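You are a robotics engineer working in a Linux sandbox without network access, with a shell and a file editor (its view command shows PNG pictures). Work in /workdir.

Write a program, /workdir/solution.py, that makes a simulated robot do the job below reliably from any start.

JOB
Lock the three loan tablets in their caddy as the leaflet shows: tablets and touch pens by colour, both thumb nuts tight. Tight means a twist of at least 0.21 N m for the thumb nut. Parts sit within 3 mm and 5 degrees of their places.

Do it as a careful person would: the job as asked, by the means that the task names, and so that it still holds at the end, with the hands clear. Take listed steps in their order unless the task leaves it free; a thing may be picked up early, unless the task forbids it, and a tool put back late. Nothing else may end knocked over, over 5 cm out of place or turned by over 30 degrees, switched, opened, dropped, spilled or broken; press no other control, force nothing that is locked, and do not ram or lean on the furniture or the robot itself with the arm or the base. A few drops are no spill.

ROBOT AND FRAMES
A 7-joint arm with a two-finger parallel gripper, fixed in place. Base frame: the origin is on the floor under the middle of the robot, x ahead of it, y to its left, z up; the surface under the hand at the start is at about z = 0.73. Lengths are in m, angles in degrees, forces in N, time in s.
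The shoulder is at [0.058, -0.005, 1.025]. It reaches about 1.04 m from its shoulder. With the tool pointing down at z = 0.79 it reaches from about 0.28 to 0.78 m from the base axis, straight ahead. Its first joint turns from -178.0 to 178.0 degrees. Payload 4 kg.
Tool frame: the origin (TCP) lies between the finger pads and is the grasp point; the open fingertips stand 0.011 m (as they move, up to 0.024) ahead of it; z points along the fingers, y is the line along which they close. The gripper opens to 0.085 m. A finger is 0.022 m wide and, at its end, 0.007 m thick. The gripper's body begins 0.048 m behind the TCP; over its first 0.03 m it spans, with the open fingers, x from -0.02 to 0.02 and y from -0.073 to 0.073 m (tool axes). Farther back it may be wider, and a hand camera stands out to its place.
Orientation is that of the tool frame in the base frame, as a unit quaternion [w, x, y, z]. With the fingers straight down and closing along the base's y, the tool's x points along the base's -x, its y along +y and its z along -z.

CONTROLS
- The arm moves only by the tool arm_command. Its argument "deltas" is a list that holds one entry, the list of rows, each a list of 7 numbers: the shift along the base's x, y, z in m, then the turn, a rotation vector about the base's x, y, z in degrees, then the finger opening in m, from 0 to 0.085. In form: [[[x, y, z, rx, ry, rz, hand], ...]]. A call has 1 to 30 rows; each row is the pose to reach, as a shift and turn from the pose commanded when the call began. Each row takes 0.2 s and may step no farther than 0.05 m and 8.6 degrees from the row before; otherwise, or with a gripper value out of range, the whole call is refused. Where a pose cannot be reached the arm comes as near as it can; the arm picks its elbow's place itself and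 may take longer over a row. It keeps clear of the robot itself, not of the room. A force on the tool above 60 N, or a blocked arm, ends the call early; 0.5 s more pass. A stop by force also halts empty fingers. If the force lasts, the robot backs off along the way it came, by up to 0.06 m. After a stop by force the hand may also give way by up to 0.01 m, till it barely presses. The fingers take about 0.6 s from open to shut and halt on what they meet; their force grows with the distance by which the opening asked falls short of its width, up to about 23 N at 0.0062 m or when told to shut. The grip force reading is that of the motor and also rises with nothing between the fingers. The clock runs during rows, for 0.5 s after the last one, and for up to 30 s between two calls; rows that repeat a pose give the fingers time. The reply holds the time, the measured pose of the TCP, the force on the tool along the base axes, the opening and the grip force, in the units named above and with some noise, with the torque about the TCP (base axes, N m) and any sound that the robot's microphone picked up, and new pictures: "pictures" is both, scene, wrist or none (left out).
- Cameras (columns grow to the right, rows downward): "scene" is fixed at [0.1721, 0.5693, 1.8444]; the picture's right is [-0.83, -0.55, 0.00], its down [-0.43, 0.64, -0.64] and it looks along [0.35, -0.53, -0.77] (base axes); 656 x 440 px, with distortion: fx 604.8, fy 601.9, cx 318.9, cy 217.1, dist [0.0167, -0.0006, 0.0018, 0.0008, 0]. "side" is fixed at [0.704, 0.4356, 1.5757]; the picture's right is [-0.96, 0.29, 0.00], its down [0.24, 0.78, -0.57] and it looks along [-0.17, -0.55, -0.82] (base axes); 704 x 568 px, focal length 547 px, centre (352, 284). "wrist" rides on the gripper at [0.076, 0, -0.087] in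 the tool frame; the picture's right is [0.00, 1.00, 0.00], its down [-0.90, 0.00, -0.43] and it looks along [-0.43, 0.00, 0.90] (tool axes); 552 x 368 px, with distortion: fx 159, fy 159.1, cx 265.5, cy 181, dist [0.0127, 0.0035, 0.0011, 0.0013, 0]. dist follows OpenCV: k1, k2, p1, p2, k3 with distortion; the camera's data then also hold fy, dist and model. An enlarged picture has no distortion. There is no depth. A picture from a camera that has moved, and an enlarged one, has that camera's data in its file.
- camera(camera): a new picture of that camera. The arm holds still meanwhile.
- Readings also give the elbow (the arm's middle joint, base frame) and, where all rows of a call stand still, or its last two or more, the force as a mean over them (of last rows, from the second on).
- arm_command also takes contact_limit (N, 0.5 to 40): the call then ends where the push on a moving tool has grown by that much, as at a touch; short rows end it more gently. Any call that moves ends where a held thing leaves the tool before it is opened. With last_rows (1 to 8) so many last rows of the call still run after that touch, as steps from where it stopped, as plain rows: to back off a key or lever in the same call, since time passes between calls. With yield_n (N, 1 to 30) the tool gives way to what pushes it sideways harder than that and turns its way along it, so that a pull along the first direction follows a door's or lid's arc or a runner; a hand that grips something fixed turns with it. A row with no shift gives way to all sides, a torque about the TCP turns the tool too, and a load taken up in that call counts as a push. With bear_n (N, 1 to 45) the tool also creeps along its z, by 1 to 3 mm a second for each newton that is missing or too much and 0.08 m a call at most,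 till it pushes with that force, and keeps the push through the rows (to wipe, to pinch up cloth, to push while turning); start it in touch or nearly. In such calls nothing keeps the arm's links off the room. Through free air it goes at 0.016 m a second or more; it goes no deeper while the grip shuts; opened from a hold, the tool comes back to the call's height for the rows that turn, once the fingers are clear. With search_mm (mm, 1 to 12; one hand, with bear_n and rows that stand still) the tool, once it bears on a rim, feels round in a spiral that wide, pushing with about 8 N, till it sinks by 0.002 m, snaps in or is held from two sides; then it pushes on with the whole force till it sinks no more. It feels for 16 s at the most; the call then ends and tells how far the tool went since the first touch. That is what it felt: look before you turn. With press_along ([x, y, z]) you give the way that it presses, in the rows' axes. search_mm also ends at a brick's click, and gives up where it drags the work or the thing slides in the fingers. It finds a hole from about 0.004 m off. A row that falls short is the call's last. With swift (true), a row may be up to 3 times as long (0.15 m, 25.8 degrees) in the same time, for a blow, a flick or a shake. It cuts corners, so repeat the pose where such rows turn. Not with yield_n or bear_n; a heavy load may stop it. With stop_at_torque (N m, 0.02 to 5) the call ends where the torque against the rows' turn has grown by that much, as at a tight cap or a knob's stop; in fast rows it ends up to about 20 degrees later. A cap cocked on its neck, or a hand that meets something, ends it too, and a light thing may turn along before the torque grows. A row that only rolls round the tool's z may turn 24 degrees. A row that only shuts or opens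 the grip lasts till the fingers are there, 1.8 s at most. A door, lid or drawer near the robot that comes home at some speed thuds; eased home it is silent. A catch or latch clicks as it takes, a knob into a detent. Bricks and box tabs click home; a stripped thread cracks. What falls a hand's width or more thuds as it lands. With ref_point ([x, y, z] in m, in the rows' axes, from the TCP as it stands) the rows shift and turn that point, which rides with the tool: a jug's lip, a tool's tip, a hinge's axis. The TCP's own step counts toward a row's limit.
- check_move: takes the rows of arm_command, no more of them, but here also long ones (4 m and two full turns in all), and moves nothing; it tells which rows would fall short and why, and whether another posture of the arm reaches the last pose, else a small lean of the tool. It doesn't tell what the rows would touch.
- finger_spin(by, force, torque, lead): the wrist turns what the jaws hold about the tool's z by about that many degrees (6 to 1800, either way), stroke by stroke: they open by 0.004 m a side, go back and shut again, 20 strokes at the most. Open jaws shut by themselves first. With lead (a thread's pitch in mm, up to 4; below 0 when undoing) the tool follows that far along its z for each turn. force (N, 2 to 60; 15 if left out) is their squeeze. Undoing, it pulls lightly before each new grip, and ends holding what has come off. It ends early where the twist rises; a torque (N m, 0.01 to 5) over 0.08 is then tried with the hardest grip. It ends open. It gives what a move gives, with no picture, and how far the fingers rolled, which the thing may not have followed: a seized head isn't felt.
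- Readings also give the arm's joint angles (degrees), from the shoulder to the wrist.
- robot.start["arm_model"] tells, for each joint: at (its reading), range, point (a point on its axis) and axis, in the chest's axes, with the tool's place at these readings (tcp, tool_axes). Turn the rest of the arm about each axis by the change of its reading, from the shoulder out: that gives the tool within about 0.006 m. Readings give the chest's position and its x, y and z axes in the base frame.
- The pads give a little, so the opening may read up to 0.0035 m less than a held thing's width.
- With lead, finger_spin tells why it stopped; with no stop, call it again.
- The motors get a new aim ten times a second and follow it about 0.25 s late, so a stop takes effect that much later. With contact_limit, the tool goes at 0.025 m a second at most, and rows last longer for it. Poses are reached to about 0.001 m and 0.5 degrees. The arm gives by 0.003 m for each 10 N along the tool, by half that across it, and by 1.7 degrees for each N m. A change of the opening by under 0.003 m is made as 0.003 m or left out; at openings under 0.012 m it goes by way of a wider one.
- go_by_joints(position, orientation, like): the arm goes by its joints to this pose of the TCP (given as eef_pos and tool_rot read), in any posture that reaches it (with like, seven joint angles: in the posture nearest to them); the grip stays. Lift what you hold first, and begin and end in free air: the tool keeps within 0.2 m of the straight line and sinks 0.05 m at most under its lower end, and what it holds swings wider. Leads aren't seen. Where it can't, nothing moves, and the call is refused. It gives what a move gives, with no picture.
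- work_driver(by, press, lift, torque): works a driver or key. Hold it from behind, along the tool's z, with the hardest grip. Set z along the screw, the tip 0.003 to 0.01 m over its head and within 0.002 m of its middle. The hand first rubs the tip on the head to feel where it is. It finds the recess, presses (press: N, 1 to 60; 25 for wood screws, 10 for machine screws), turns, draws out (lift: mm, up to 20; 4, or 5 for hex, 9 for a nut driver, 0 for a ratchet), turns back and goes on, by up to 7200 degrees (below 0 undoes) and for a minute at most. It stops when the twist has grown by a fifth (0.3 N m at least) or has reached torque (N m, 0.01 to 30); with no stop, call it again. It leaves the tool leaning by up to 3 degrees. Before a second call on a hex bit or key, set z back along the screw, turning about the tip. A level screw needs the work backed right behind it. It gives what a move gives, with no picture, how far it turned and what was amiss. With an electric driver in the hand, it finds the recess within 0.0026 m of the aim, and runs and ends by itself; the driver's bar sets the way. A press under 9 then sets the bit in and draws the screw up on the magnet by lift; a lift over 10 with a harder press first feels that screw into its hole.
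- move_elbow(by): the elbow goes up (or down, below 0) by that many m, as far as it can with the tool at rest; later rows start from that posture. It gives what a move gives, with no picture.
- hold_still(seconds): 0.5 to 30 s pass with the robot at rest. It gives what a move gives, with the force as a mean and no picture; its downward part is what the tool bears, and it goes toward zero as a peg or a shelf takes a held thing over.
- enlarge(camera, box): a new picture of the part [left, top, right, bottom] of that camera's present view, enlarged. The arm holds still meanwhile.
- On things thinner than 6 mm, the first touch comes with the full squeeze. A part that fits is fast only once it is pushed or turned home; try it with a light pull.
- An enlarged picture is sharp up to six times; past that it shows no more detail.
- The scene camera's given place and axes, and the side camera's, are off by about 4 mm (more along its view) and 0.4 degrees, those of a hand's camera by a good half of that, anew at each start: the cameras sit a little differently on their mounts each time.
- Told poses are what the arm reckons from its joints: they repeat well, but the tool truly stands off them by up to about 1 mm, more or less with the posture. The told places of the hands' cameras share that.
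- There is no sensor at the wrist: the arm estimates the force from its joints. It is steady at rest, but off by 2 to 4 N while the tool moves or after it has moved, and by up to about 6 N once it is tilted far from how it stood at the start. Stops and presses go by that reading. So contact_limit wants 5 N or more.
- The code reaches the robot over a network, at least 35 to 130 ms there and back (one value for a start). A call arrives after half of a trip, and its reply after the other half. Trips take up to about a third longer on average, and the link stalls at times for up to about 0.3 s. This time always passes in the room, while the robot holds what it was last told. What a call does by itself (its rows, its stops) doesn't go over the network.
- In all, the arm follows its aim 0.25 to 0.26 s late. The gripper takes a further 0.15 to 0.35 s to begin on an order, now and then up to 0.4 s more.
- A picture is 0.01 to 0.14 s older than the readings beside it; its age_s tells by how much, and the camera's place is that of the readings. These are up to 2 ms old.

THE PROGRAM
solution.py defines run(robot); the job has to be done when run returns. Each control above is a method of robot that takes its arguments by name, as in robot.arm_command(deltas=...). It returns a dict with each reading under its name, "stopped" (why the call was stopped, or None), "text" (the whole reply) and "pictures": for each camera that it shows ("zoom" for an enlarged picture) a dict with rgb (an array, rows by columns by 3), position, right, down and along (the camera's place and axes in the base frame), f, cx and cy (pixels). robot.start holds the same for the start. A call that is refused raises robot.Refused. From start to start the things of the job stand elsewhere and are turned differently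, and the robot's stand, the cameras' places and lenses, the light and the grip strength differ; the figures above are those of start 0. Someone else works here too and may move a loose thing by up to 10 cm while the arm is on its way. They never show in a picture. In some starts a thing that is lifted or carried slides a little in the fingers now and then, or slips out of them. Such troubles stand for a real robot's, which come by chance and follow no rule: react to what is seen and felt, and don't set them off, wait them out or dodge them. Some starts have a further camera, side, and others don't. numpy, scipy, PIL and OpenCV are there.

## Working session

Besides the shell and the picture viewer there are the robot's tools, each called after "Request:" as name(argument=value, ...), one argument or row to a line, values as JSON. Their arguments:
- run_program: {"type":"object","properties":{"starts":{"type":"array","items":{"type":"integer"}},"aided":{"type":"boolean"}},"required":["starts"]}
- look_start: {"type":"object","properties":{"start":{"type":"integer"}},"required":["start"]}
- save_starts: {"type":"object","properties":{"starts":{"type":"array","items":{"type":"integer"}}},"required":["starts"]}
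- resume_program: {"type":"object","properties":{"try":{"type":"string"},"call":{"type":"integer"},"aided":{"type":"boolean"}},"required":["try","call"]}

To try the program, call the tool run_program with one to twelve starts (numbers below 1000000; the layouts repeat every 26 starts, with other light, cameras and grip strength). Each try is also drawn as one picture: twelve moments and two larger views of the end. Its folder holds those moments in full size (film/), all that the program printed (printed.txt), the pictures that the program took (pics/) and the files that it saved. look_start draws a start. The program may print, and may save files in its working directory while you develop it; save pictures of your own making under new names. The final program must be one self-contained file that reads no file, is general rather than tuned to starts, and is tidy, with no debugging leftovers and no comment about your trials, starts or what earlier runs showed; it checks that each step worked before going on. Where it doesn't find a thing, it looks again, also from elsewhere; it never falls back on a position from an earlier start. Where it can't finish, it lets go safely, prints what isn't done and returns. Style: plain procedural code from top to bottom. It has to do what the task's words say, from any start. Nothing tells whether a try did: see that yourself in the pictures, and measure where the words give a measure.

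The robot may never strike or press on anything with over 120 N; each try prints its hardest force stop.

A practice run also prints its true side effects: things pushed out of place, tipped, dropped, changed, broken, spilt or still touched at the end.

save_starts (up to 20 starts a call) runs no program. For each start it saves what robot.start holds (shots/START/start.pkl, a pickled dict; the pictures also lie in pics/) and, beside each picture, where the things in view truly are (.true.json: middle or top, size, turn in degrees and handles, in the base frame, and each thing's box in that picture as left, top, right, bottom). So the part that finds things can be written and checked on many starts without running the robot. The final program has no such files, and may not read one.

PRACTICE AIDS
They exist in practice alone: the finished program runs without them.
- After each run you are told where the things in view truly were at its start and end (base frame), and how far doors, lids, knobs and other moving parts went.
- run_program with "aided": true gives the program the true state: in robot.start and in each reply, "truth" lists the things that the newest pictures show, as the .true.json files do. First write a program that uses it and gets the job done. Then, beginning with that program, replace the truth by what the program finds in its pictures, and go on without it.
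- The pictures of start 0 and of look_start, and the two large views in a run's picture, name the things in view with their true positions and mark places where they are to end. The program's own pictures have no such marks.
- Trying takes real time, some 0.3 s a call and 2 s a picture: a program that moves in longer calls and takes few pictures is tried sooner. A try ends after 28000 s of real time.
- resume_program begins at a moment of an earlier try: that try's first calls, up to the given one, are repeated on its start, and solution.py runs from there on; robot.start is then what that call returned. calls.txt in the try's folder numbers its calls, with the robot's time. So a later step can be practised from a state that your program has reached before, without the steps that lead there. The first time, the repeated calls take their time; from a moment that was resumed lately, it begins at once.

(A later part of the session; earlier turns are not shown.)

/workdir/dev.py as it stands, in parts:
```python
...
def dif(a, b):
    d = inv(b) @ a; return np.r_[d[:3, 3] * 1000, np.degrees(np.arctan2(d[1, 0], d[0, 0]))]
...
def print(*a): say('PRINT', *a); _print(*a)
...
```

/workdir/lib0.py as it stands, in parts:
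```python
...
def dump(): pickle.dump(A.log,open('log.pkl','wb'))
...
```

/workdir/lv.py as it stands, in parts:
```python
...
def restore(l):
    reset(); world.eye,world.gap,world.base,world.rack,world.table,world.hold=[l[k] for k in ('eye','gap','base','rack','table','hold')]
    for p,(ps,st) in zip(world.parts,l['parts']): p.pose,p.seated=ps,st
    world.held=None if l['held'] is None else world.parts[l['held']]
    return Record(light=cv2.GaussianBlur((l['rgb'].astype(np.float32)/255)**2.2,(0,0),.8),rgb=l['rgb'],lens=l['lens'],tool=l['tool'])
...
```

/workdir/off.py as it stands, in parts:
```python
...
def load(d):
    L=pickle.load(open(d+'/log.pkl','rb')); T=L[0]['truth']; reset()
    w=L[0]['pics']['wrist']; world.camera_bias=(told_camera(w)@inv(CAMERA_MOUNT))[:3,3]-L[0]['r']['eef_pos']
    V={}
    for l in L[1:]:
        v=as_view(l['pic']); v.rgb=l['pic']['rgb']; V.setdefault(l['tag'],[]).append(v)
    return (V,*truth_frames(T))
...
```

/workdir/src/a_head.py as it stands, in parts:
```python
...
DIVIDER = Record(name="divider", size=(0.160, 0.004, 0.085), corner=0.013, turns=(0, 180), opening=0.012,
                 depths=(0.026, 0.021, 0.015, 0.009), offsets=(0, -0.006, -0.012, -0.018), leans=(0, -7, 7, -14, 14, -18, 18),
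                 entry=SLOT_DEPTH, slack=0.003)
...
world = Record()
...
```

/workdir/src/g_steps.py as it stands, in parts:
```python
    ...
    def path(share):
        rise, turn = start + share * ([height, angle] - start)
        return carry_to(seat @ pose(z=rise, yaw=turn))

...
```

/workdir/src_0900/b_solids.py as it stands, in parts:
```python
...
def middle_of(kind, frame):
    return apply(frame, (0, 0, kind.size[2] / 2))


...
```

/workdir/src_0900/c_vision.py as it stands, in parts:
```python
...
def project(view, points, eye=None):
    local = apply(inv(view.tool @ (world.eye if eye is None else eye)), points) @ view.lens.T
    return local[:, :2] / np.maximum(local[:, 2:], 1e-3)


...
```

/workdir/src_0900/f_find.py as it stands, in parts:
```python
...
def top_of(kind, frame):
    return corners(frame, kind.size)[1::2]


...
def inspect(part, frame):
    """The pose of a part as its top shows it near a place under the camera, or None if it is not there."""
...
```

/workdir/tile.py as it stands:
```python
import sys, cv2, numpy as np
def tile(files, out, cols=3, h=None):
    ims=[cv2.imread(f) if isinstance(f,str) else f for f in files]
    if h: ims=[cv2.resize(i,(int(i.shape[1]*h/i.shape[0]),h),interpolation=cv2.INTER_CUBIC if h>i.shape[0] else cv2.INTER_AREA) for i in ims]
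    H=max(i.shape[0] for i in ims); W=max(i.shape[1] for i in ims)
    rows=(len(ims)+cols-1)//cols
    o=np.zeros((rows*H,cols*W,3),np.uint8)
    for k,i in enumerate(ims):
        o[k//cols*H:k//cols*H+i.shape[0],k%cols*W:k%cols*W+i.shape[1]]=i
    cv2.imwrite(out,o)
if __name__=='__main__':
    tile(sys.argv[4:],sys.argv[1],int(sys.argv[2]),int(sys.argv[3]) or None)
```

```bash
cd /workdir && cat src/g_tumbled.py src/h_run.py; cat dev.py xfall.py
```

```text
# ------------------------------------------------------ parts that have fallen or lie out of reach

def table_top():
    return pose(), [-2, -2, 0], [2, 2, world.table]


def scoop_of(turn, tilt, depth, offset, lean):
    """A grip on the top edge of a fallen divider: the jaws come aslant, the lower pad under the edge.

    As they shut and rise, the divider swings up on its bottom edge until it lies between the pads."""
    slant, deepest = np.radians(lean), depth + PAD * abs(np.sin(np.radians(tilt)))
    opening = max(DIVIDER.opening, (0.006 + deepest * np.sin(slant)) / np.cos(slant))
    edge, tool = pose(offset, 0, DIVIDER.size[2]), pose(z=-depth) @ tool_down(turn, tilt) @ pose(z=-FINGERTIP)
    taking = edge @ pose(0, DIVIDER.size[1] / 2, roll=lean) @ pose(0, 0.0012 - opening / 2) @ tool
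    return Record(opening=round(opening, 3), lean=lean, deepest=deepest, taking=taking, hold=pose(yaw=turn) @ edge @ tool, seat=None)


def scoop_path(frame, grip, share):
    """The tool on its way in (share from -1 to 0) and on its way up (0 to 1)."""
    if share < 0:
        return shifted(frame @ grip.taking, -share * (grip.deepest + 0.006) * (frame @ pose(roll=grip.lean))[:3, 2])
    swing = apply(pose(roll=share * grip.lean), (0, 0, 0.075)) - (0, 0, 0.075)
    return raised(shifted(frame @ grip.taking, frame[:3, :3] @ swing * [0.8, 0.8, 1]), 0.004 * share)


def choose_scoop(part):
    """The best grip by which a fallen divider can be stood on the rack, with the grip that it gets there, or None."""
    frame, stand = part.pose, world.rack @ pose(0, RACK_DIVIDERS[0] - 0.01, RACK_TOP)
    solids, at_stand = near(surroundings(part), frame) + [table_top()], near(surroundings(part), stand)
    overhangs = clearance(apply(frame, [(0, 0.007, DIVIDER.size[2] - 0.002)]), solids) > 0.001
    next_grip = choose_grip(part, stand) if overhangs else None
    if next_grip is None:
        return None
    stand = stand @ pose(yaw=next_grip.start)

    def cost(choice):
        _, tilt, depth, offset, lean = choice
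        return 0.02 * abs(tilt) + 250 * (0.013 - depth) + 50 * abs(offset) + 0.01 * lean

    slope = np.degrees(np.arcsin(frame[2, 2]))
    leans = [lean for lean in (0, 20, 40, 50, 58) if 30 < slope + lean < 110]
    best = None
    for choice in sorted(product((0, 180), range(-32, 33, 8), (0.013, 0.009), np.arange(-4, 5) * 0.006, leans), key=cost):
        if best is not None and best.rating > 4 - cost(choice):
            break
        grip = scoop_of(*choice)
        tools = [scoop_path(frame, grip, share) for share in (0, -1, 0.5, 1)]
        if any(posture(tool) is None for tool in tools) or clearance(apply(tools[0], gripper_points(grip.opening)[::5]), solids) < 0.001:
            continue
        grip.ease = 1000 * clearance(np.vstack([apply(tool, gripper_points(grip.opening)) for tool in tools]), solids)
        grip.rating, grip.stand, grip.next, grip.choice = min(grip.ease, 4) - cost(choice), stand, next_grip, choice
        if grip.ease > 1 and (best is None or grip.rating > best.rating) and ease(DIVIDER, stand, grip.hold, DRAW_OUT, at_stand) > 0.1:
            best = grip
    return best


def scoop(part, grip):
    """Picks up a fallen divider and changes to the usual grip, as if it had come from the rack's outer slot."""
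    frame, world.opening = part.pose, grip.opening
    travel(scoop_path(frame, grip, -1))
    move(scoop_path(frame, grip, 0), 0.002, contact_limit=8)
    set_fingers(0.0)
    stopped = glide(lambda share: scoop_path(frame, grip, share), 0.003, bound=True)
    move(raised(world.aim, 0.015), 0.003)
    if stopped or not holding(DIVIDER):
        raise Setback("it did not come up between the fingers")
    world.held, world.hold, world.grip = part, grip.hold, grip.next
    part.pose, part.fell = world.rack @ pose(0, RACK_DIVIDERS[0], RACK_FLOOR), None
    travel(carry_to(raised(grip.stand, 0.022)))
    square_up(part, grip.stand)


def choose_tipping(part):
    """The best grip by which a nut is tipped a quarter turn: from hub up onto its rim, or from its rim upright."""
    wheel, axis = apply(part.pose, (0, 0, NUT_WHEEL)), part.pose[:3, 2]
    solids, hub_up = near(surroundings(part), part.pose), axis[2] < -0.7
    height, off_middle = (NUT.size[0] / 2, 0.0085) if hub_up else (NUT_WHEEL, -0.001)
    best = None
    for yaw, tilt, way in product(ANY_TURN if hub_up else [np.degrees(np.arctan2(axis[1], axis[0]))], (50, 58, 65), (1, -1)):
        level = inv(part.pose) @ pose(*wheel, yaw)
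        tipped = pose(*wheel[:2], ground(wheel) + height, yaw, -90) @ inv(level)
        hold = level @ tool_down(90 + 90 * way, way * tilt) @ pose(way * off_middle, 0, 0.004 - FINGERTIP)
        rating = min(ease(NUT, frame, hold, DRAW_OUT, solids) for frame in (part.pose, tipped))
        if rating > (0.1 + 2 * hub_up if best is None else best.ease):
            best = Record(ease=rating, choice=(tilt, 0.02, 0, 0), start=0, seat=None, stand=tipped, taking=hold, hold=hold)
    return best


def layer(part, inset, spacing, level):
    """Points all over the most level section of a part, short of its rim; level 0 is its middle and 1 its upper face."""
    size, up = np.array(part.kind.size), np.arange(3) == abs(part.pose[2, :3]).argmax()
    halves = np.maximum(size / 2 - inset, 0) * ~up
    grid = np.array(list(product(*[np.linspace(-half, half, int(2 * half / spacing + 1.99)) for half in halves])))
    return apply(part.pose, grid + (0, 0, size[2] / 2) + level * up * np.sign(part.pose[2, :3]) * size / 2)


def slide_of(part, along, across, turn):
    """The motion of the room, as a function from 0 to 1, that slides a part along and across itself and turns it."""
    axis = part.pose[:3, np.argmax(part.kind.size)]
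    level = pose(*middle_of(part.kind, part.pose), np.degrees(np.arctan2(axis[1], axis[0])))
    return lambda share: level @ pose(share * along, share * across, yaw=share * turn) @ inv(level)


def choose_press(part, slide, solids):
    """The pose in which the shut fingers press on a part to slide it, or None.

    They press far back, so that the part's front edge does not catch on a slot."""
    middle = middle_of(part.kind, part.pose)
    way = apply(slide(1), middle) - middle
    spots = [spot for spot in layer(part, 0.007, 0.015, 1)
             if all(ground(apply(slide(share), spot)) == ground(middle) for share in (0, 1))]

    def cost(choice):
        spot, turn, tilt = choice
        ahead, aside = (spot - middle) @ way, np.cross(spot - middle, way)[2]
        return (2 * ahead + abs(aside)) / (norm(way) + 0.001) + 0.0005 * abs(tilt) + 0.00003 * abs(turn)

    for spot, turn, tilt in sorted(product(spots, range(-150, 151, 30), (0, 10, -10, 20, -20, 30)), key=cost):
        tool = pose(*spot) @ tool_down(bearing(spot) + turn, tilt) @ pose(PAD * np.sign(tilt), 0, -FINGERTIP)
        tools = [slide(share) @ tool for share in (0, 0.5, 1)]
        if all(posture(frame) is not None and clearance(apply(frame, gripper_points(0.0)), solids) > 0.0025 for frame in tools):
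            return tool
    return None


def plan_grip(part):
    grip = choose_grip(part, part.pose)
    if grip is None and part.kind in (DIVIDER, NUT) and not upright(part.pose):
        return choose_scoop(part) if part.kind is DIVIDER else choose_tipping(part)
    return grip


def make_room(part):
    """Slides a part by the shortest free way to where it can be gripped."""
    start, middle = part.pose, middle_of(part.kind, part.pose)
    solids, points = near(surroundings(part), start), layer(part, 0.003, 0.005, 0)
    steps = [(0, *values, *-np.array(values)) for values in ((0.02, 0.04, 0.06, 0.08, 0.11), (0.015, 0.03, 0.045, 0.06, 0.08), (15, 30, 45, 60, 90))]
    for motion in sorted(product(*steps), key=lambda motion: abs(motion[0]) + abs(motion[1]) + abs(motion[2]) / 700)[1:]:
        slide = slide_of(part, *motion)
        if any(ground(apply(slide(1), middle) + 0.012 * direction(angle)) != ground(middle) for angle in (0, 90, 180, 270)):
            continue
        if any(clearance(apply(slide(share), points), solids) < 0.0008 for share in (1, 0.5, 0.25, 0.75, 0.12, 0.37, 0.62, 0.87)):
            continue
        part.pose = slide(1) @ start
        grip = plan_grip(part)
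        part.pose = start
        tool = choose_press(part, slide, solids) if grip is not None and grip.ease > 2.5 else None
        if tool is not None:
            world.opening = 0.0
            travel(raised(tool, 0.015))
            glide(arc(world.aim, raised(tool, -0.004)), 0.002, bound=True)
            glide(lambda share: raised(slide(share) @ tool, -0.004), 0.003, bound=True, contact_limit=25)
            part.pose = world.tool @ inv(tool) @ start
            return move(raised(world.aim, 0.03), 0.005)
    raise Setback("there is no room or reach to grip it")


# ------------------------------------------------------------------------------------------ the job

def parts_of(kind):
    return [part for part in world.parts if part.kind is kind]


def name_of(part):
    return f"{part.colour} {part.kind.name}" if part.colour else part.kind.name


def is_done(part):
    """Whether a part sits upright in its seat, as it was last seen, and tight if it is a nut."""
    if not part.seated or part.kind is NUT:
        return part.tight
    return norm((part.pose - world.base @ part.seat)[:2, 3]) < 0.0045


def recover(part):
    """Gets the hand free and clear after a setback.  A plate or pen that is still held stays in the hand."""
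    send([world.aim] * 3)
    if world.held is not None and (part.seated or not holding(part.kind)):
        world.held, part.fell = None, world.tool[:3, 3]
    if world.held is None and world.opening < part.kind.opening:
        set_fingers(part.kind.opening)
    with suppress(Setback):
        move(raised(world.aim, np.clip(CLEAR - apply(world.aim, body())[:, 2].min(), 0, 0.05)), 0.005)
        move(lifted(world.aim, body()), 0.02)
    if world.held is not None and part.kind.name in LOOSE_PATCHES:
        put_back(part)
    if world.held is None:
        straighten_arm()


def locate_neighbours(part):
    """Finds the other loose parts that are not known yet, so that the hand can keep clear of them."""
    for other in world.parts:
        if other.kind.name in LOOSE_PATCHES and other.pose is None and other is not part:
            with suppress(Setback):
                locate(other)


def fit_in(part):
    """Takes a part, unless it is in the hand already, and puts it into its seat.

    A nut that has turned over is only tipped, and a part that cannot be gripped is only slid clear."""
    if world.held is None:
        grip = plan_grip(part)
        if grip is None and part.seated:
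            raise Setback("there is no room or reach to grip it")
        if grip is None:
            return make_room(part)
        if part.kind is DIVIDER and grip.seat is None:
            scoop(part, grip)
        else:
            grasp(part, grip)
            if not part.seated:
                lift(part)
            elif part.kind is not NUT:
                lower(seat_of(part), 0.002)
    if world.grip.seat is None:
        part.pose = world.grip.stand
        return put_back(part)
    if not part.seated:
        insert(part)
    if part.kind is NUT:
        screw_down(part)
    let_go()


def install(part):
    """Sees to it that a part sits in its seat, whatever it takes from where the part is now."""
    trouble, searches = None, 0
    for tries_left in range(9, -1, -1):
        try:
            if trouble is not None:
                recover(part)
            trouble = None
            if world.held is None:
                if part.kind.name in LOOSE_PATCHES and not part.seated:
                    locate_neighbours(part)
                locate(part)
                if is_done(part):
                    return
                if not upright(part.pose):
                    locate_neighbours(part)
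            if tries_left:
                fit_in(part)
        except (Setback, world.robot.Refused) as setback:
            trouble, searches = setback, searches + isinstance(setback, Lost)
            print(f"{name_of(part)}: {setback}")
            if searches == 2:
                break
    raise Setback(f"{name_of(part)}: {trouble or 'it does not stay in its place'}")


def list_parts():
    """The parts in the leaflet's order, each with its seat in the caddy's frame."""
    bar_height = POST_SHOULDER + SLEEVE.size[2]
    seats = [(DIVIDER, None, pose(0, row, -SLOT_DEPTH)) for row in DIVIDER_ROWS]
    seats += [(TABLET, colour, pose(0, row, -SLOT_DEPTH)) for colour, row in COLOUR_ROWS.items()]
    seats += [(PEN, colour, pose(PEN_HOLES, row, -SLOT_DEPTH)) for colour, row in COLOUR_ROWS.items()]
    seats += [(SLEEVE, None, pose(0, row, POST_SHOULDER)) for row in POST_ROWS]
    seats += [(BAR, None, pose(z=bar_height, yaw=90))]
    seats += [(NUT, None, pose(0, row, bar_height + BAR.size[2])) for row in POST_ROWS]
    return [Record(kind=kind, colour=colour, seat=seat, pose=None, fell=None, seated=False, tight=False, rise=THREAD * (kind is NUT))
            for kind, colour, seat in seats]


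def begin(robot):
    picture = robot.camera(camera="wrist")["pictures"]["wrist"]
    note(robot.start)
    world.robot, world.aim, world.opening = robot, world.tool, WIDE
    world.camera_bias = (told_camera(picture) @ inv(CAMERA_MOUNT) - world.tool)[:3, 3]
    world.lens, world.picture_size = lens_of(picture), np.shape(picture["rgb"])[1::-1]
    world.eye, world.table, world.views = CAMERA_MOUNT, TABLE, []
    world.rack = world.base = world.held = world.hold = world.grip = None
    world.parts = list_parts()


def prepare():
    """Finds the base and the rack and how the hand camera sits."""
    for attempt in range(3):
        try:
            straighten_arm()
            find_base()
            calibrate()
            return find_rack()
        except (Setback, world.robot.Refused) as setback:
            if attempt == 2:
                raise
            print(f"Looking again, as {setback}")


def stand_down():
    """Puts down what is still in the hand and takes the hand out of the way."""
    with suppress(Setback, world.robot.Refused):
        if world.held is not None:
            recover(world.held)
        if world.held is not None:
            put_back(world.held)
    with suppress(Setback, world.robot.Refused):
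        if world.held is not None:
            let_go()
        straighten_arm()


def run(robot):
    begin(robot)
    upright = parts_of(DIVIDER) + parts_of(TABLET) + parts_of(PEN)
    try:
        prepare()
        # The tablets are checked again before the bar goes over them, and the pens at the very end.
        for part in upright + parts_of(TABLET) + world.parts[len(upright):] + parts_of(PEN):
            install(part)
        print("Done: the tablets are locked in their caddy.")
    except (Setback, robot.Refused) as setback:
        stand_down()
        print(f"Stopped at {setback}.")
        print("Not done:", ", ".join(name_of(part) for part in world.parts if not is_done(part)))




# ---- development logging (not part of the final program)
import pickle, time, traceback
np.set_printoptions(precision=1, suppress=True, linewidth=200)
LOG = []
TRACK = 1
OUT = open('dev.txt', 'w')
def say(*a):
    OUT.write('%6.1f ' % getattr(world, 'clock', 0) + ' '.join(str(x) for x in a) + '\n'); OUT.flush()
def dif(a, b):
    d = inv(b) @ a; return np.r_[d[:3, 3] * 1000, np.degrees(np.arctan2(d[1, 0], d[0, 0]))]
NAMES = {'divider': 'divider', 'tablet': 'loan tablet', 'touch pen': 'touch pen', 'sleeve': 'spacer sleeve', 'lock bar': 'lock bar', 'thumb nut': 'thumb nut'}
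def true_off(kind, frame):
    c = apply(frame, (0, 0, kind.size[2] / 2))
    ts = [t for t in world.truth or [] if t['name'] == NAMES[kind.name]]
    world.off = np.zeros(4)
    if not ts: return ''
    t = min(ts, key=lambda t: norm(t['centre'] - c))
    world.off = np.r_[(t['centre'] - c) @ frame[:3, :3] * 1000, t['tilt'] - np.degrees(np.arccos(min(1, frame[2, 2])))]
    return 'TRUE %s tilt %s' % ((t['centre'] - c) @ frame[:3, :3] * 1000, t['tilt'])
class Spy:
    def __init__(self, robot): self.robot, self.start, self.Refused, self.n = robot, robot.start, robot.Refused, 0
    def __getattr__(self, name):
        def call(**kw):
            r = getattr(self.robot, name)(**kw); self.n += 1
            if 'clock' in r: world.clock = r['clock']; world.reply = r
            if r.get('truth') and name in ('enlarge', 'camera'): world.truth = r['truth']
            if 'heard' in r.get('text', ''): say('   SOUND #%d' % self.n, [l for l in r['text'].split('\n') if 'heard' in l])
            if TRACK and r.get('truth') and getattr(world, 'held', None) is not None and not world.held.seated and name == 'arm_command':
                c = r
                world.truth = c['truth']; note(r)
                text = true_off(world.held.kind, world.tool @ inv(world.hold)); now = world.off
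                if TRACK > 1 or norm(now - getattr(world, 'was', 0 * now)) > 1.9:
                    say('      SLID #%d' % self.n, world.held.kind.name, [f.name for f in traceback.extract_stack() if f.name not in ('outer', 'call', 'send', 'glide')][-3:], 'z %.0f' % (1000 * world.tool[2, 3]), text, r['ft_force'], r['finger_gap'])
                    world.was = now
            if getattr(world, 'held', None) is None: world.was = np.zeros(4)
            if name == 'enlarge': world.pic = r['pictures']['zoom']
            if r.get('stopped') or 'search_mm' in kw:
                say('   #%d' % self.n, name, [l for l in r['text'].split('\n') if not l.startswith(('clock', 'eef', 'tool_rot', 'ft_', 'finger_', 'joint', 'elbow', 'chest', 'truth'))][:4])
            return r
        return call
def spy(name, after=None, before=None):
    inner = globals()[name]
    def outer(*a, **k):
        if before: before(*a, **k)
        t = time.process_time()
        r = inner(*a, **k)
        world.took = time.process_time() - t
        if after: after(r, *a, **k)
        return r
    globals()[name] = outer
def _view(v, box):
    v.n = len(LOG); v.rgb = world.pic['rgb']
    stack = [f.name for f in traceback.extract_stack() if f.name not in ('outer', '_view', 'take_view', 'base_view', 'run', '<genexpr>', '<module>')]
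    LOG.append(dict(tag='/'.join(stack[-2:]), rgb=world.pic['rgb'], lens=v.lens, tool=v.tool, eye=world.eye.copy(), gap=world.gap, truth=world.truth, call=world.robot.n, fits=[],
                    base=None if world.base is None else world.base.copy(), rack=world.rack, table=world.table, hold=world.hold, held=None if world.held is None else [p is world.held for p in world.parts].index(True),
                    parts=[(p.pose, p.seated) for p in world.parts]))
spy('enlarged_view', _view)
def _fit(r, view, outline, frame, spread, solids=(), reach=0):
    LOG[view.n]['fits'].append((r.share, outline.astype(np.float32), r.pose, None if r.edges is None else (r.edges.pixels.astype(np.float32), misfit(r.edges, r.pose).astype(np.float32))))
    LOG[view.n]['fits'] = sorted(LOG[view.n]['fits'], key=lambda f: -f[0])[:4]
spy('fit', _fit)
spy('fit_base', lambda r, view, base, *a: say('   v%d base' % view.n, dif(r.pose, base), '%.2f' % r.share) if len(a) == 1 else None)
def _part(r, view, part, frame, solids, *a):
    kind = part.kind
    if solids: say('   v%d' % view.n, kind.name, dif(r.pose, frame), '%.2f' % r.share, true_off(kind, r.pose))
spy('fit_part', _part)
def _cal(r):
    e = inv(CAMERA_MOUNT) @ world.eye; f = norm(e[:3, 2])
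    say('calibrated', e[:3, 3] * 1000, np.round(Rotation.from_matrix(e[:3, :3] / [1, 1, f]).as_rotvec(degrees=True), 2).tolist(), 'f %.2f%% table %.1f' % (100 * f - 100, 1000 * (world.table - TABLE)), 'cpu %.1f' % world.took)
spy('calibrate', _cal)
spy('find_base', lambda r: say('base', world.base[:3, 3] * 1000, round(heading(world.base), 1), 'cpu %.1f' % world.took))
spy('find_rack', lambda r: say('rack', world.rack[:3, 3] * 1000, round(heading(world.rack), 1), 'cpu %.1f' % world.took))
spy('spot_rack', lambda r, view: say('   v%d spot rack' % view.n, r is not None))
spy('spot_base', lambda r, view: say('   v%d spot base %.2f' % (view.n, r.share)))
spy('spot_loose', lambda r, view, part: say('   v%d spot' % view.n, part.kind.name, [(round(float(f.share), 2), (f.pose[:2, 3] * 1000).astype(int).tolist()) for f in r[:4]]))
spy('scoop', before=lambda part, g: say('  SCOOP', g.choice, g.opening, g.next.choice, g.next.start, 'ease %.1f' % g.ease))
spy('grasp', before=lambda part, g: say('  grip', g.choice, g.start, g.seat, 'ease %.1f' % g.ease))
spy('choose_press', lambda r, part, slide, solids: say('  PRESS', None if r is None else ((inv(world.rack) @ r)[:3, 3] * 1000, round(heading(r) - heading(world.rack)), np.round(57.3 * r[2, 0])), 'to', apply(inv(world.rack) @ slide(1), middle_of(part.kind, part.pose)) * 1000, round(heading(slide(1)))))
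spy('make_room', lambda r, part: say('  SLID TO', apply(inv(world.rack), middle_of(part.kind, part.pose)) * 1000, 'cpu %.1f' % world.took))
spy('fit_stray', lambda r, part, views, frame, *a: say('   v%d stray' % views[0].n, part.kind.name, apply(inv(world.rack), middle_of(part.kind, r.pose)) * 1000, 'axis', (inv(world.rack) @ r.pose)[:3, 2] * 57.3, '%.2f %.2f' % (r.share, r.support), true_off(part.kind, r.pose)) if a else None)
spy('spot_stray', lambda r, part, views: say('   v%d spot stray' % views[0].n, [((apply(inv(world.rack), middle_of(part.kind, f.pose)) * 1000).astype(int).tolist(), round(float(f.support), 2)) for f in r[:3]], 'cpu %.1f' % world.took))
spy('install', before=lambda part: say('INSTALL', part.kind.name, part.colour, part.seat[:2, 3] * 1000, 'call', world.robot.n))
spy('grasp', lambda r, part, g: say('  taken gap', world.gap, 'hold', (world.hold - world.grip.hold)[:3, 3] * 1000, 'F', world.reply['finger_force'], 'call', world.robot.n))
spy('lower', lambda r, frame, step: say('   lowered, left %.1f' % (1000 * r), (inv(frame) @ world.tool @ inv(world.hold))[:2, 3] * 1000, 'F', world.reply['ft_force'], 'call', world.robot.n))
def _base(r, *a):
    if world.held is not None: say('   held', true_off(world.held.kind, world.tool @ inv(world.hold)), 'q', world.joints)
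spy('track_base', _base)
spy('slot_in', lambda r, kind, seat: say('  slot_in', r, 'left %.1f' % (1000 * height_over(seat))))
spy('wiggle_down', lambda r, start, depth, *a: say('   wiggled, left %.1f' % (1000 * (world.tool[2, 3] - carry_to(start)[2, 3] + depth)), r, world.reply['ft_force']))
spy('square_up', lambda r, part, stand: say('  SQUARED', (world.hold - world.grip.hold)[:3, 3] * 1000, true_off(part.kind, world.tool @ inv(world.hold))))
spy('pads_slip', lambda r, seat, *a: say('  SLIP', r))
def nut_truth(seat):
    T = world.reply.get('truth')
    if not T: return ''
    n = [t for t in T if t['name'] == 'thumb nut' and norm(t['centre'] - seat[:3, 3]) < 0.03]; b = [t for t in T if t['name'] == 'caddy base']
    return 'nut %s base %s' % ([(t['yaw'], t['centre'][2]) for t in n], [(t['centre'][:2], t['yaw']) for t in b])
spy('stroke_of', lambda r, part: say('  stroke', r))
spy('turn_round', lambda r, seat, angle, height, **k: say('   turned to %.0f h %.1f' % (angle_round(seat, angle), 1000 * height), 'FIRED' if r else '-', round(float(k.get('stop_at_torque', 0)), 2), world.reply['ft_force'], world.gap, nut_truth(seat), 'q', np.round(world.joints).astype(int).tolist()) if world.opening == 0 else say('   back to %.0f' % angle_round(seat, angle), (inv(seat) @ world.tool @ inv(world.hold))[:3, 3] * 1000, world.reply['ft_force'], nut_truth(seat), 'q', np.round(world.joints).astype(int).tolist(), world.reply['elbow']))
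def stroke_end(): return getattr(world, 'ends', (0, 999))[1]
spy('stroke_of', lambda r, part: setattr(world, 'ends', r))
_move = move
def move(target, *a, **k):
    try: return _move(target, *a, **k)
    except Setback as e:
        say('   MOVE FAILED', e, 'off', (world.tool - target)[:3, 3] * 1000, turn_between(target, world.tool), 'q', world.joints, 'wanted', posture(target), 'F', world.reply['ft_force'], 'at', target[:3, 3] * 1000); raise
def _letgo():
    world.last = world.held
    world.truth = world.reply.get('truth')
    if world.held.seated: say('   before release', true_off(world.held.kind, world.base @ world.held.seat))
def _letgone(r):
    world.truth = world.reply.get('truth')
    if world.last.seated: say('   after release', true_off(world.last.kind, world.base @ world.last.seat))
spy('let_go', _letgone, _letgo)
spy('put_back', before=lambda part: say('  PUT BACK'))
_print = print
def print(*a): say('PRINT', *a); _print(*a)
_run = run
def run(robot):
    world.truth = robot.start.get('truth')
    try: _run(Spy(robot))
    except Exception: print(traceback.format_exc()[-900:])
    say('END'); pickle.dump(LOG, open('log.pkl', 'wb'))


# ---- practice only: opens the fingers during a carry
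PLAN = {'divider': (0.5, 2.5, 7), 'tablet': (0, 0, 0), 'touch pen': (0.6, 2.5, 16), 'sleeve': (0.5, 2.5, 16), 'lock bar': (0.8, 2.5, 16), 'thumb nut': (0.6, 2.5, 16)}
FALL = Record(when=None, done=set(), rng=None)
def _arm(r, part, g):
    if FALL.rng is None: FALL.rng = np.random.default_rng(int(np.sum(world.robot.start['pictures']['wrist']['rgb'][::7, ::7].astype(int))))
    chance, a, b = PLAN[part.kind.name]
    FALL.when = None
    if id(part) not in FALL.done and not part.seated and FALL.rng.random() < chance: FALL.when = world.clock + FALL.rng.uniform(a, b); FALL.t0 = world.clock
    FALL.done.add(id(part))
spy('grasp', _arm)
_send = send
def send(poses, bound=False, **options):
    part = world.held
    if part is None or part.seated or FALL.when is None or world.clock + 0.2 * len(poses) < FALL.when or options: return _send(poses, bound, **options)
    k = max(0, int((FALL.when - world.clock) / 0.2)); FALL.when = None
    poses = list(poses)[:k + 4]
    rows = [[*(f - world.aim)[:3, 3], *turn_between(world.aim, f), part.kind.size[1] + 0.004 if i >= min(k, len(poses) - 2) else 0.0] for i, f in enumerate(poses)]
    note(world.robot.arm_command(deltas=[np.array(rows).tolist()])); world.aim = world.tool
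    _send([world.aim] * 5)
    _print('FALL', name_of(part), 'idx', [p is part for p in world.parts].index(True), 'call', world.robot.n, 't %.1f' % (world.clock - FALL.t0))
    say('FALL', name_of(part), 'call', world.robot.n, apply(inv(world.rack), world.tool[:3, 3]) * 1000)
    return 'the held thing left the tool'
```

```bash
cd /workdir && cat lv.py sub.py; ls runs | sed 's/_start.*//' | uniq -c | tail -30; python3 - <<'E'
import pickle,collections
L=pickle.load(open('runs/055_start0/log.pkl','rb'))
print(collections.Counter(l['tag'] for l in L))
print(L[20].keys())
print([t for t in L[20]['truth']][:3])
E
```

```text
"""lv.py RUN view[,view..] [cols] [height] [nofit]: shows logged views with their best fit"""
from off import *
def logged(d):
    if not d.startswith('runs'): d=glob.glob('runs/%03d_start%s'%(int(d.split(':')[0]),d.split(':')[1] if ':' in d else '*'))[0]
    return pickle.load(open(d+'/log.pkl','rb'))
def restore(l):
    reset(); world.eye,world.gap,world.base,world.rack,world.table,world.hold=[l[k] for k in ('eye','gap','base','rack','table','hold')]
    for p,(ps,st) in zip(world.parts,l['parts']): p.pose,p.seated=ps,st
    world.held=None if l['held'] is None else world.parts[l['held']]
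    return Record(light=cv2.GaussianBlur((l['rgb'].astype(np.float32)/255)**2.2,(0,0),.8),rgb=l['rgb'],lens=l['lens'],tool=l['tool'])
def show(l,n,fits=True):
    v=restore(l); im=cv2.resize(v.rgb[:,:,::-1],None,fx=2,fy=2,interpolation=cv2.INTER_CUBIC)
    if fits and l['fits']:
        s,o,f,e=l['fits'][0]; draw(v,o,f,col=(255,128,0),im=im)
        if e is not None:
            for q,m in zip(*e): cv2.circle(im,(int((2*q[0]+.5)*8),int((2*q[1]+.5)*8)),8,(0,255,0) if abs(m)<.0005 else (0,0,255),-1,cv2.LINE_AA,3)
    cv2.putText(im,'%s %s %s'%(n,l['tag'],'%.2f'%l['fits'][0][0] if l['fits'] else ''),(5,30),0,1,(0,255,255),2)
    return im
if __name__=='__main__':
    ims=[]
    for spec in sys.argv[1].split('+'):
        r,ns=spec.split('/'); L=logged(r)
        for n in ns.split(','):
            for k in (range(int(n.split('-')[0]),int(n.split('-')[1])+1) if '-' in n else [int(n)]): ims.append(show(L[k],k,len(sys.argv)<5))
    tile(ims,'pics/t.png',int(sys.argv[2]) if len(sys.argv)>2 else 3,int(sys.argv[3]) if len(sys.argv)>3 else 400)
import re
def sub(f,a,b):
    f=f if '/' in f or f.endswith('.py') else sorted(__import__('glob').glob('/workdir/src/%s*.py'%(f if len(f)>1 else f+'_')))[0]
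    s=open(f).read(); assert s.count(a)==1,(f,a,s.count(a)); open(f,'w').write(s.replace(a,b))
def func(f,name,new):
    """replaces a top-level function"""
    f=f if '/' in f or f.endswith('.py') else sorted(__import__('glob').glob('/workdir/src/%s*.py'%(f if len(f)>1 else f+'_')))[0]
    s=open(f).read(); m=re.search(r'^def %s\(.*?(?=^(?:def |# ---|@|[A-Z_]+ = )|\Z)'%name,s,re.S|re.M); assert m,name
    open(f,'w').write(s[:m.start()]+(new.strip('\n')+'\n\n\n' if new.strip() else '')+s[m.end():])
      1 026
      1 027
      1 028
      8 029
      1 030
      1 031
      1 032
     12 033
      1 034
      5 035
      1 036
      1 037
     12 038
     12 039
      1 040
      1 041
      1 042
      1 043
      1 044
      1 045
      1 046
      1 047
      1 048
      1 049
      1 050
      1 051
      1 052
      1 053
      1 054
     12 055
Counter({'inspect_seat/track_base': 24, 'inspect_seat/inspect': 24, 'inspect_place/inspect': 23, 'fit_in/grasp': 17, 'insert/track_base': 17, 'inspect_stray/views_about': 16, 'insert_plate/square_up': 13, 'insert_plate/track_base': 13, 'search/survey': 9, 'prepare/calibrate': 4, 'search_stray/views_about': 4, 'find_base/survey': 1, 'find_base/track_base': 1, 'calibrate/fit_fingers': 1, 'prepare/find_rack': 1})
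dict_keys(['tag', 'rgb', 'lens', 'tool', 'eye', 'gap', 'truth', 'call', 'fits', 'base', 'rack', 'table', 'hold', 'held', 'parts'])
[{'name': 'caddy base', 'centre': [0.627, -0.327, 0.815], 'size': [0.208, 0.264, 0.169], 'yaw': -90.0, 'tilt': 0, 'foot_top_z': [0.73, 0.899]}, {'name': 'loan tablet', 'centre': [0.605, -0.017, 0.803], 'size': [0.007, 0.213, 0.138], 'yaw': -90.0, 'tilt': 0, 'foot_top_z': [0.734, 0.872]}, {'name': 'loan tablet', 'centre': [0.605, 0.015, 0.803], 'size': [0.007, 0.213, 0.138], 'yaw': -90.0, 'tilt': 0, 'foot_top_z': [0.734, 0.872]}]
```

```bash
cd /workdir && cat off.py && cat > mkds.py <<'E'
from lv import *
import os
DS=[]
for d in sorted(glob.glob('runs/0*_start*')):
    r=int(d[5:8])
    if r<33 or not os.path.exists(d+'/log.pkl'): continue
    try: L=pickle.load(open(d+'/log.pkl','rb'))
    except Exception as e: print(d,e); continue
    for n,l in enumerate(L):
        if not l['tag'].endswith('/inspect') and not l['tag'].endswith('square_up'): continue
        if 'parts' not in l: continue
        v=restore(l)
        if l['tag'].endswith('square_up'):
            DS.append(dict(run=d[5:],n=n,l=l,kind='square')); continue
        seat=l['tag'].startswith('inspect_seat')
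        best=None
        for i,p in enumerate(world.parts):
            fr=world.base@p.seat if seat else p.pose
            if fr is None or (seat and not p.seated) or (not seat and p.seated): continue
            px=project(v,top_of(p.kind,fr)); c=(px.min(0)+px.max(0))/2
            e=norm(c-np.array(v.rgb.shape[1::-1])/2)
            if l['fits']: e=norm((l['fits'][0][2]-fr)[:3,3])*1000+e*0.2
            if best is None or e<best[0]: best=(e,i,fr)
        if best and best[1]<7: DS.append(dict(run=d[5:],n=n,l=l,kind='seat' if seat else 'place',i=best[1],frame=best[2],e=best[0]))
for x in DS: x['l']['fits']=x['l']['fits'][:1]
import collections; print(collections.Counter((x['kind'],x.get('i',0)<4,bool(x['l']['truth'])) for x in DS))
pickle.dump(DS,open('/tmp/ds.pkl','wb'))
E
export OMP_NUM_THREADS=1 OPENBLAS_NUM_THREADS=1; time python3 mkds.py
```

```text
import pickle,glob,sys,time
exec(''.join(open(f).read() for f in sorted(glob.glob('/workdir/src/[a-z]_*.py'))))
from tile import tile
np.set_printoptions(precision=2,suppress=True,linewidth=200)
def dif(a,b):
    d=inv(b)@a; return np.r_[d[:3,3]*1000,np.degrees(np.arctan2(d[1,0],d[0,0]))]
def truth_frames(T):
    g=lambda n:[t for t in T if t['name']==n]
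    b=g('caddy base')[0]; tb=pose(*b['centre'][:2],.756,b['yaw']+90)@pose(.014)
    tabs=g('loan tablet'); tr=pose(*np.mean([t['centre'] for t in tabs],0)[:2],.73,(tabs[0]['yaw']+180)%180-90)
    return g,tb,tr
def reset():
    world.eye=CAMERA_MOUNT.copy(); world.table=TABLE; world.rack=world.base=world.held=world.hold=None; world.parts=list_parts(); world.gap=world.opening=WIDE
def load(d):
    L=pickle.load(open(d+'/log.pkl','rb')); T=L[0]['truth']; reset()
    w=L[0]['pics']['wrist']; world.camera_bias=(told_camera(w)@inv(CAMERA_MOUNT))[:3,3]-L[0]['r']['eef_pos']
    V={}
    for l in L[1:]:
        v=as_view(l['pic']); v.rgb=l['pic']['rgb']; V.setdefault(l['tag'],[]).append(v)
    return (V,*truth_frames(T))
def draw(v,outline,frame,solids=(),k=2,col=(0,255,0),im=None):
    if im is None: im=cv2.resize(v.rgb[:,:,::-1],None,fx=k,fy=k,interpolation=cv2.INTER_CUBIC)
    P=apply(frame,outline[:,:3]); s=in_sight(v,P,solids)
    for q,o in zip(project(v,P),s):
        if abs(q).max()<3000: cv2.circle(im,(int((k*q[0]+(k-1)/2)*8),int((k*q[1]+(k-1)/2)*8)),7,col if o else (0,0,255),-1,cv2.LINE_AA,3)
    return im
Counter({('place', True, True): 235, ('seat', True, True): 196, ('seat', False, True): 108, ('place', False, True): 90, ('seat', False, False): 63, ('place', True, False): 56, ('square', True, True): 53, ('seat', True, False): 53, ('place', False, False): 33, ('square', True, False): 7})
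real	0m16.995s
user	0m10.118s
sys	0m3.807s
```

```bash
cd /workdir && cat > tpl.py <<'E'
from lv import *
DS=pickle.load(open('/tmp/ds.pkl','rb'))
def truth_of(x):
    T=x['l']['truth']; kind=world.parts[x['i']].kind
    if not T: return None
    c=middle_of(kind,x['frame'])
    ts=[t for t in T if t['name']==('divider' if kind is DIVIDER else 'loan tablet')]
    if not ts: return np.r_[999,999,999,0]
    t=min(ts,key=lambda t:norm(t['centre']-c))
    return np.r_[(t['centre']-c)@x['frame'][:3,:3]*1000,t['tilt']]
def run_inspect(x):
    global take_view
    v=restore(x['l']); part=world.parts[x['i']]
    take_view=lambda *a:v
    import lv,off
    off.take_view=take_view
    return v,part,inspect(part,x['frame'])
if __name__=='__main__':
    out=[]
    for k,x in enumerate(DS):
        if x['kind']=='square': continue
        v,part,found=run_inspect(x); t=truth_of(x)
        good=None if t is None else (abs(t[:3])<[4,6,3]).all() and t[3]<5
        ok=found is not None and (x['kind']=='place' or norm((found-x['frame'])[:2,3])<.0045)
        if good is None and not ok or good is not None and good!=ok: print(k,x['run'],x['n'],x['kind'],x['i'],'e %.0f'%x['e'],t,None if found is None else dif(found,x['frame']))
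        out.append((good,ok))
    import collections; print(collections.Counter(out))
E
export OMP_NUM_THREADS=1 OPENBLAS_NUM_THREADS=1; time python3 tpl.py
```

```text
223 035_start22 32 place 3 e 2 [-3.85 -0.42 11.33  9.  ] [ 0.12 -0.19  0.   -0.2 ]
224 035_start22 34 place 3 e 3 [-4.97  0.76 11.33  9.  ] [-0.77  1.8   0.   -0.09]
225 035_start22 36 place 3 e 2 [-4.21 -1.05 11.33  9.  ] [ 0.11 -0.14  0.    0.21]
226 035_start22 38 place 3 e 6 [-8.33 -0.9  12.33 10.  ] [-4.27 -0.38  0.    0.34]
227 035_start22 40 place 3 e 7 [-4.06 -0.51 12.33 10.  ] [-0.05  0.49  0.   -0.34]
228 035_start22 42 place 3 e 2 [-4.01 -1.03 12.33 10.  ] [ 0.35 -0.04  0.   -0.04]
267 035_start40 50 place 4 e 2 [-8.86  0.28 -0.07  0.  ] [0.   0.72 0.   0.32]
297 038_start1 27 place 3 e 254 [ 0.24 -1.54 -0.69  0.  ] None
298 038_start1 28 place 5 e 212 [ 0.47 -1.33 -0.19  0.  ] None
306 038_start11 35 place 4 e 420 [-0.55 -0.46 -0.81  0.  ] None
307 038_start11 36 place 5 e 255 [-0.4  -0.46 -0.81  0.  ] None
319 038_start12 46 place 6 e 285 [-0.43 -0.64 -0.56  0.  ] None
323 038_start13 25 place 5 e 168 [-0.1  -1.12 -0.21  0.  ] None
324 038_start13 30 place 2 e 221 [-0.28 -1.32 -0.71  0.  ] None
334 038_start2 41 place 5 e 186 [-1.33 -0.19 -0.53  0.  ] None
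340 038_start4 30 place 5 e 362 [-0.2   0.7  -0.14  0.  ] None
346 038_start5 20 seat 1 e 11 [ 0.09 -1.34  0.84  2.  ] None
348 038_start5 23 seat 1 e 12 [-0.27 -1.15  0.84  2.  ] None
350 038_start5 26 seat 1 e 6 [-0.06 -1.2   0.84  2.  ] [ 3.83 -2.55  0.    0.04]
365 038_start6 29 place 3 e 503 [-0.45 -1.19 -0.73  0.  ] None
366 038_start6 30 place 5 e 167 [-0.61 -0.99 -0.23  0.  ] None
367 038_start6 41 place 3 e 238 [-0.45 -1.19 -0.73  0.  ] None
378 038_start7 44 place 6 e 348 [ 0.01 -1.3  -0.03  0.  ] None
379 038_start7 45 place 5 e 188 [-0.01 -1.33 -0.03  0.  ] None
381 038_start8 20 place 3 e 441 [-0.36 -0.58 -0.85  0.  ] None
382 038_start8 21 place 5 e 205 [-0.4  -0.38 -0.35  0.  ] None
383 038_start8 24 place 1 e 249 [-0.34 -0.58  0.15  1.  ] None
389 038_start9 30 place 3 e 459 [-0.48  0.27 -0.39  0.  ] None
390 038_start9 31 place 5 e 179 [-0.57  0.47  0.11  0.  ] None
590 039_start77 28 place 3 e 5 None None
591 039_start77 30 seat 3 e 8 None None
592 039_start77 31 place 3 e 7 None None
593 039_start77 33 seat 3 e 10 None None
594 039_start77 34 place 3 e 7 None None
595 039_start77 36 seat 3 e 9 None None
597 039_start77 39 place 3 e 8 None None
598 039_start77 41 seat 3 e 10 None None
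599 039_start77 42 place 3 e 10 None None
600 039_start77 44 seat 3 e 10 None None
601 039_start77 45 place 3 e 3 None None
602 039_start77 47 seat 3 e 9 None None
612 053_start9 14 place 5 e 179 [-0.57  0.47  0.11  0.  ] None
613 053_start9 21 place 2 e 6 [ 8.59  0.26 12.61 10.  ] [4.69 0.23 0.   0.03]
614 053_start9 25 seat 2 e 2 [ 3.47 -0.02  9.61  8.  ] [0.28 0.29 0.   0.3 ]
619 054_start9 15 place 5 e 179 [-0.57  0.47  0.11  0.  ] None
633 055_start0 38 seat 2 e 2 [-22.21   0.24  11.22   9.  ] [ 0.    0.04  0.   -0.27]
634 055_start0 54 place 5 e 222 [-1.16  0.1  -0.28  0.  ] None
642 055_start0 74 seat 2 e 2 [ -0.07 -39.94  -0.78   0.  ] [-0.   -0.04  0.   -0.  ]
659 055_start1 86 place 0 e 6 [  0.26 -27.41  -0.73   0.  ] [ 1.13 -4.17  0.   -0.64]
660 055_start1 92 place 0 e 2 [ -0.62 -23.25  -0.73   0.  ] [ 0.   -0.29  0.    0.65]
661 055_start1 97 place 3 e 254 [ 0.09 -1.19 -0.73  0.  ] None
662 055_start1 103 place 1 e 450 [-0.08 -1.19 -0.73  0.  ] None
663 055_start1 104 place 5 e 213 [ 0.41 -0.99 -0.23  0.  ] None
705 055_start2 42 place 5 e 187 [-1.03  0.   -0.31  0.  ] None
725 055_start24 36 place 5 e 207 [-0.3   0.17 -0.69  0.  ] None
745 055_start3 21 place 3 e 335 [-0.95 -0.45 -0.94  0.  ] None
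746 055_start3 26 place 5 e 351 [-0.79 -0.25 -0.44  0.  ] None
747 055_start3 33 place 5 e 127 [-0.79 -0.25 -0.44  0.  ] None
753 055_start3 46 place 2 e 5 [ -0.9  -27.48  -0.94   0.  ] [ 0.01  3.15  0.   -0.1 ]
754 055_start3 52 place 2 e 2 [ -0.85 -30.63  -0.94   0.  ] [0.   0.37 0.   0.09]
755 055_start3 58 place 2 e 2 [ -0.9  -31.    -0.94   0.  ] [-0.    0.22  0.    0.09]
756 055_start3 64 place 2 e 2 [ -0.95 -31.22  -0.94   0.  ] [ 0.   -0.19  0.    0.03]
757 055_start3 70 place 2 e 2 [ -0.97 -31.03  -0.94   0.  ] [ 0.    0.47  0.   -0.05]
758 055_start3 76 place 2 e 2 [ -0.94 -31.5   -0.94   0.  ] [0.   0.1  0.   0.01]
759 055_start3 82 place 2 e 2 [ -0.95 -31.6   -0.94   0.  ] [ 0.   -0.31  0.   -0.04]
760 055_start3 88 place 2 e 2 [ -0.93 -31.29  -0.94   0.  ] [-0.    0.21  0.    0.03]
761 055_start3 94 place 2 e 2 [ -0.94 -31.5   -0.94   0.  ] [-0.   -0.08  0.   -0.01]
765 055_start4 21 place 5 e 361 [-0.18  0.69 -0.08  0.  ] None
777 055_start5 26 place 3 e 433 [ 0.38 -0.67  0.41  0.  ] None
778 055_start5 28 place 5 e 229 [ 0.26 -0.47  0.91  0.  ] None
779 055_start5 29 place 5 e 143 [ 0.26 -0.47  0.91  0.  ] None
799 055_start6 32 place 3 e 238 [-0.54 -1.26 -0.74  0.  ] None
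800 055_start6 33 place 5 e 167 [-0.76 -1.06 -0.24  0.  ] None
826 055_start7 28 place 3 e 286 [ 0.71 -0.54 -0.65  0.  ] None
827 055_start7 30 place 5 e 189 [ 0.76 -0.92 -0.15  0.  ] None
853 055_start8 21 place 3 e 442 [-0.47 -0.82 -0.83  0.  ] None
855 055_start8 23 place 5 e 205 [-0.51 -0.62 -0.33  0.  ] None
871 055_start8 118 seat 3 e 5 [-0.55 39.61 -0.83  0.  ] [ 0.02  3.78  0.   -0.05]
Counter({(np.True_, True): 460, (None, True): 193, (np.False_, False): 103, (np.True_, False): 43, (np.False_, True): 23, (None, False): 12})
real	1m45.238s
user	1m44.017s
sys	0m0.898s
```

```bash
cd /workdir && export OMP_NUM_THREADS=1 OPENBLAS_NUM_THREADS=1; python3 lv.py 55:0/38,74+55:1/86+55:3/46+55:8/118+53:9/25+38:5/20+55:0/21,23 3 420
```

```text
(no output)
```

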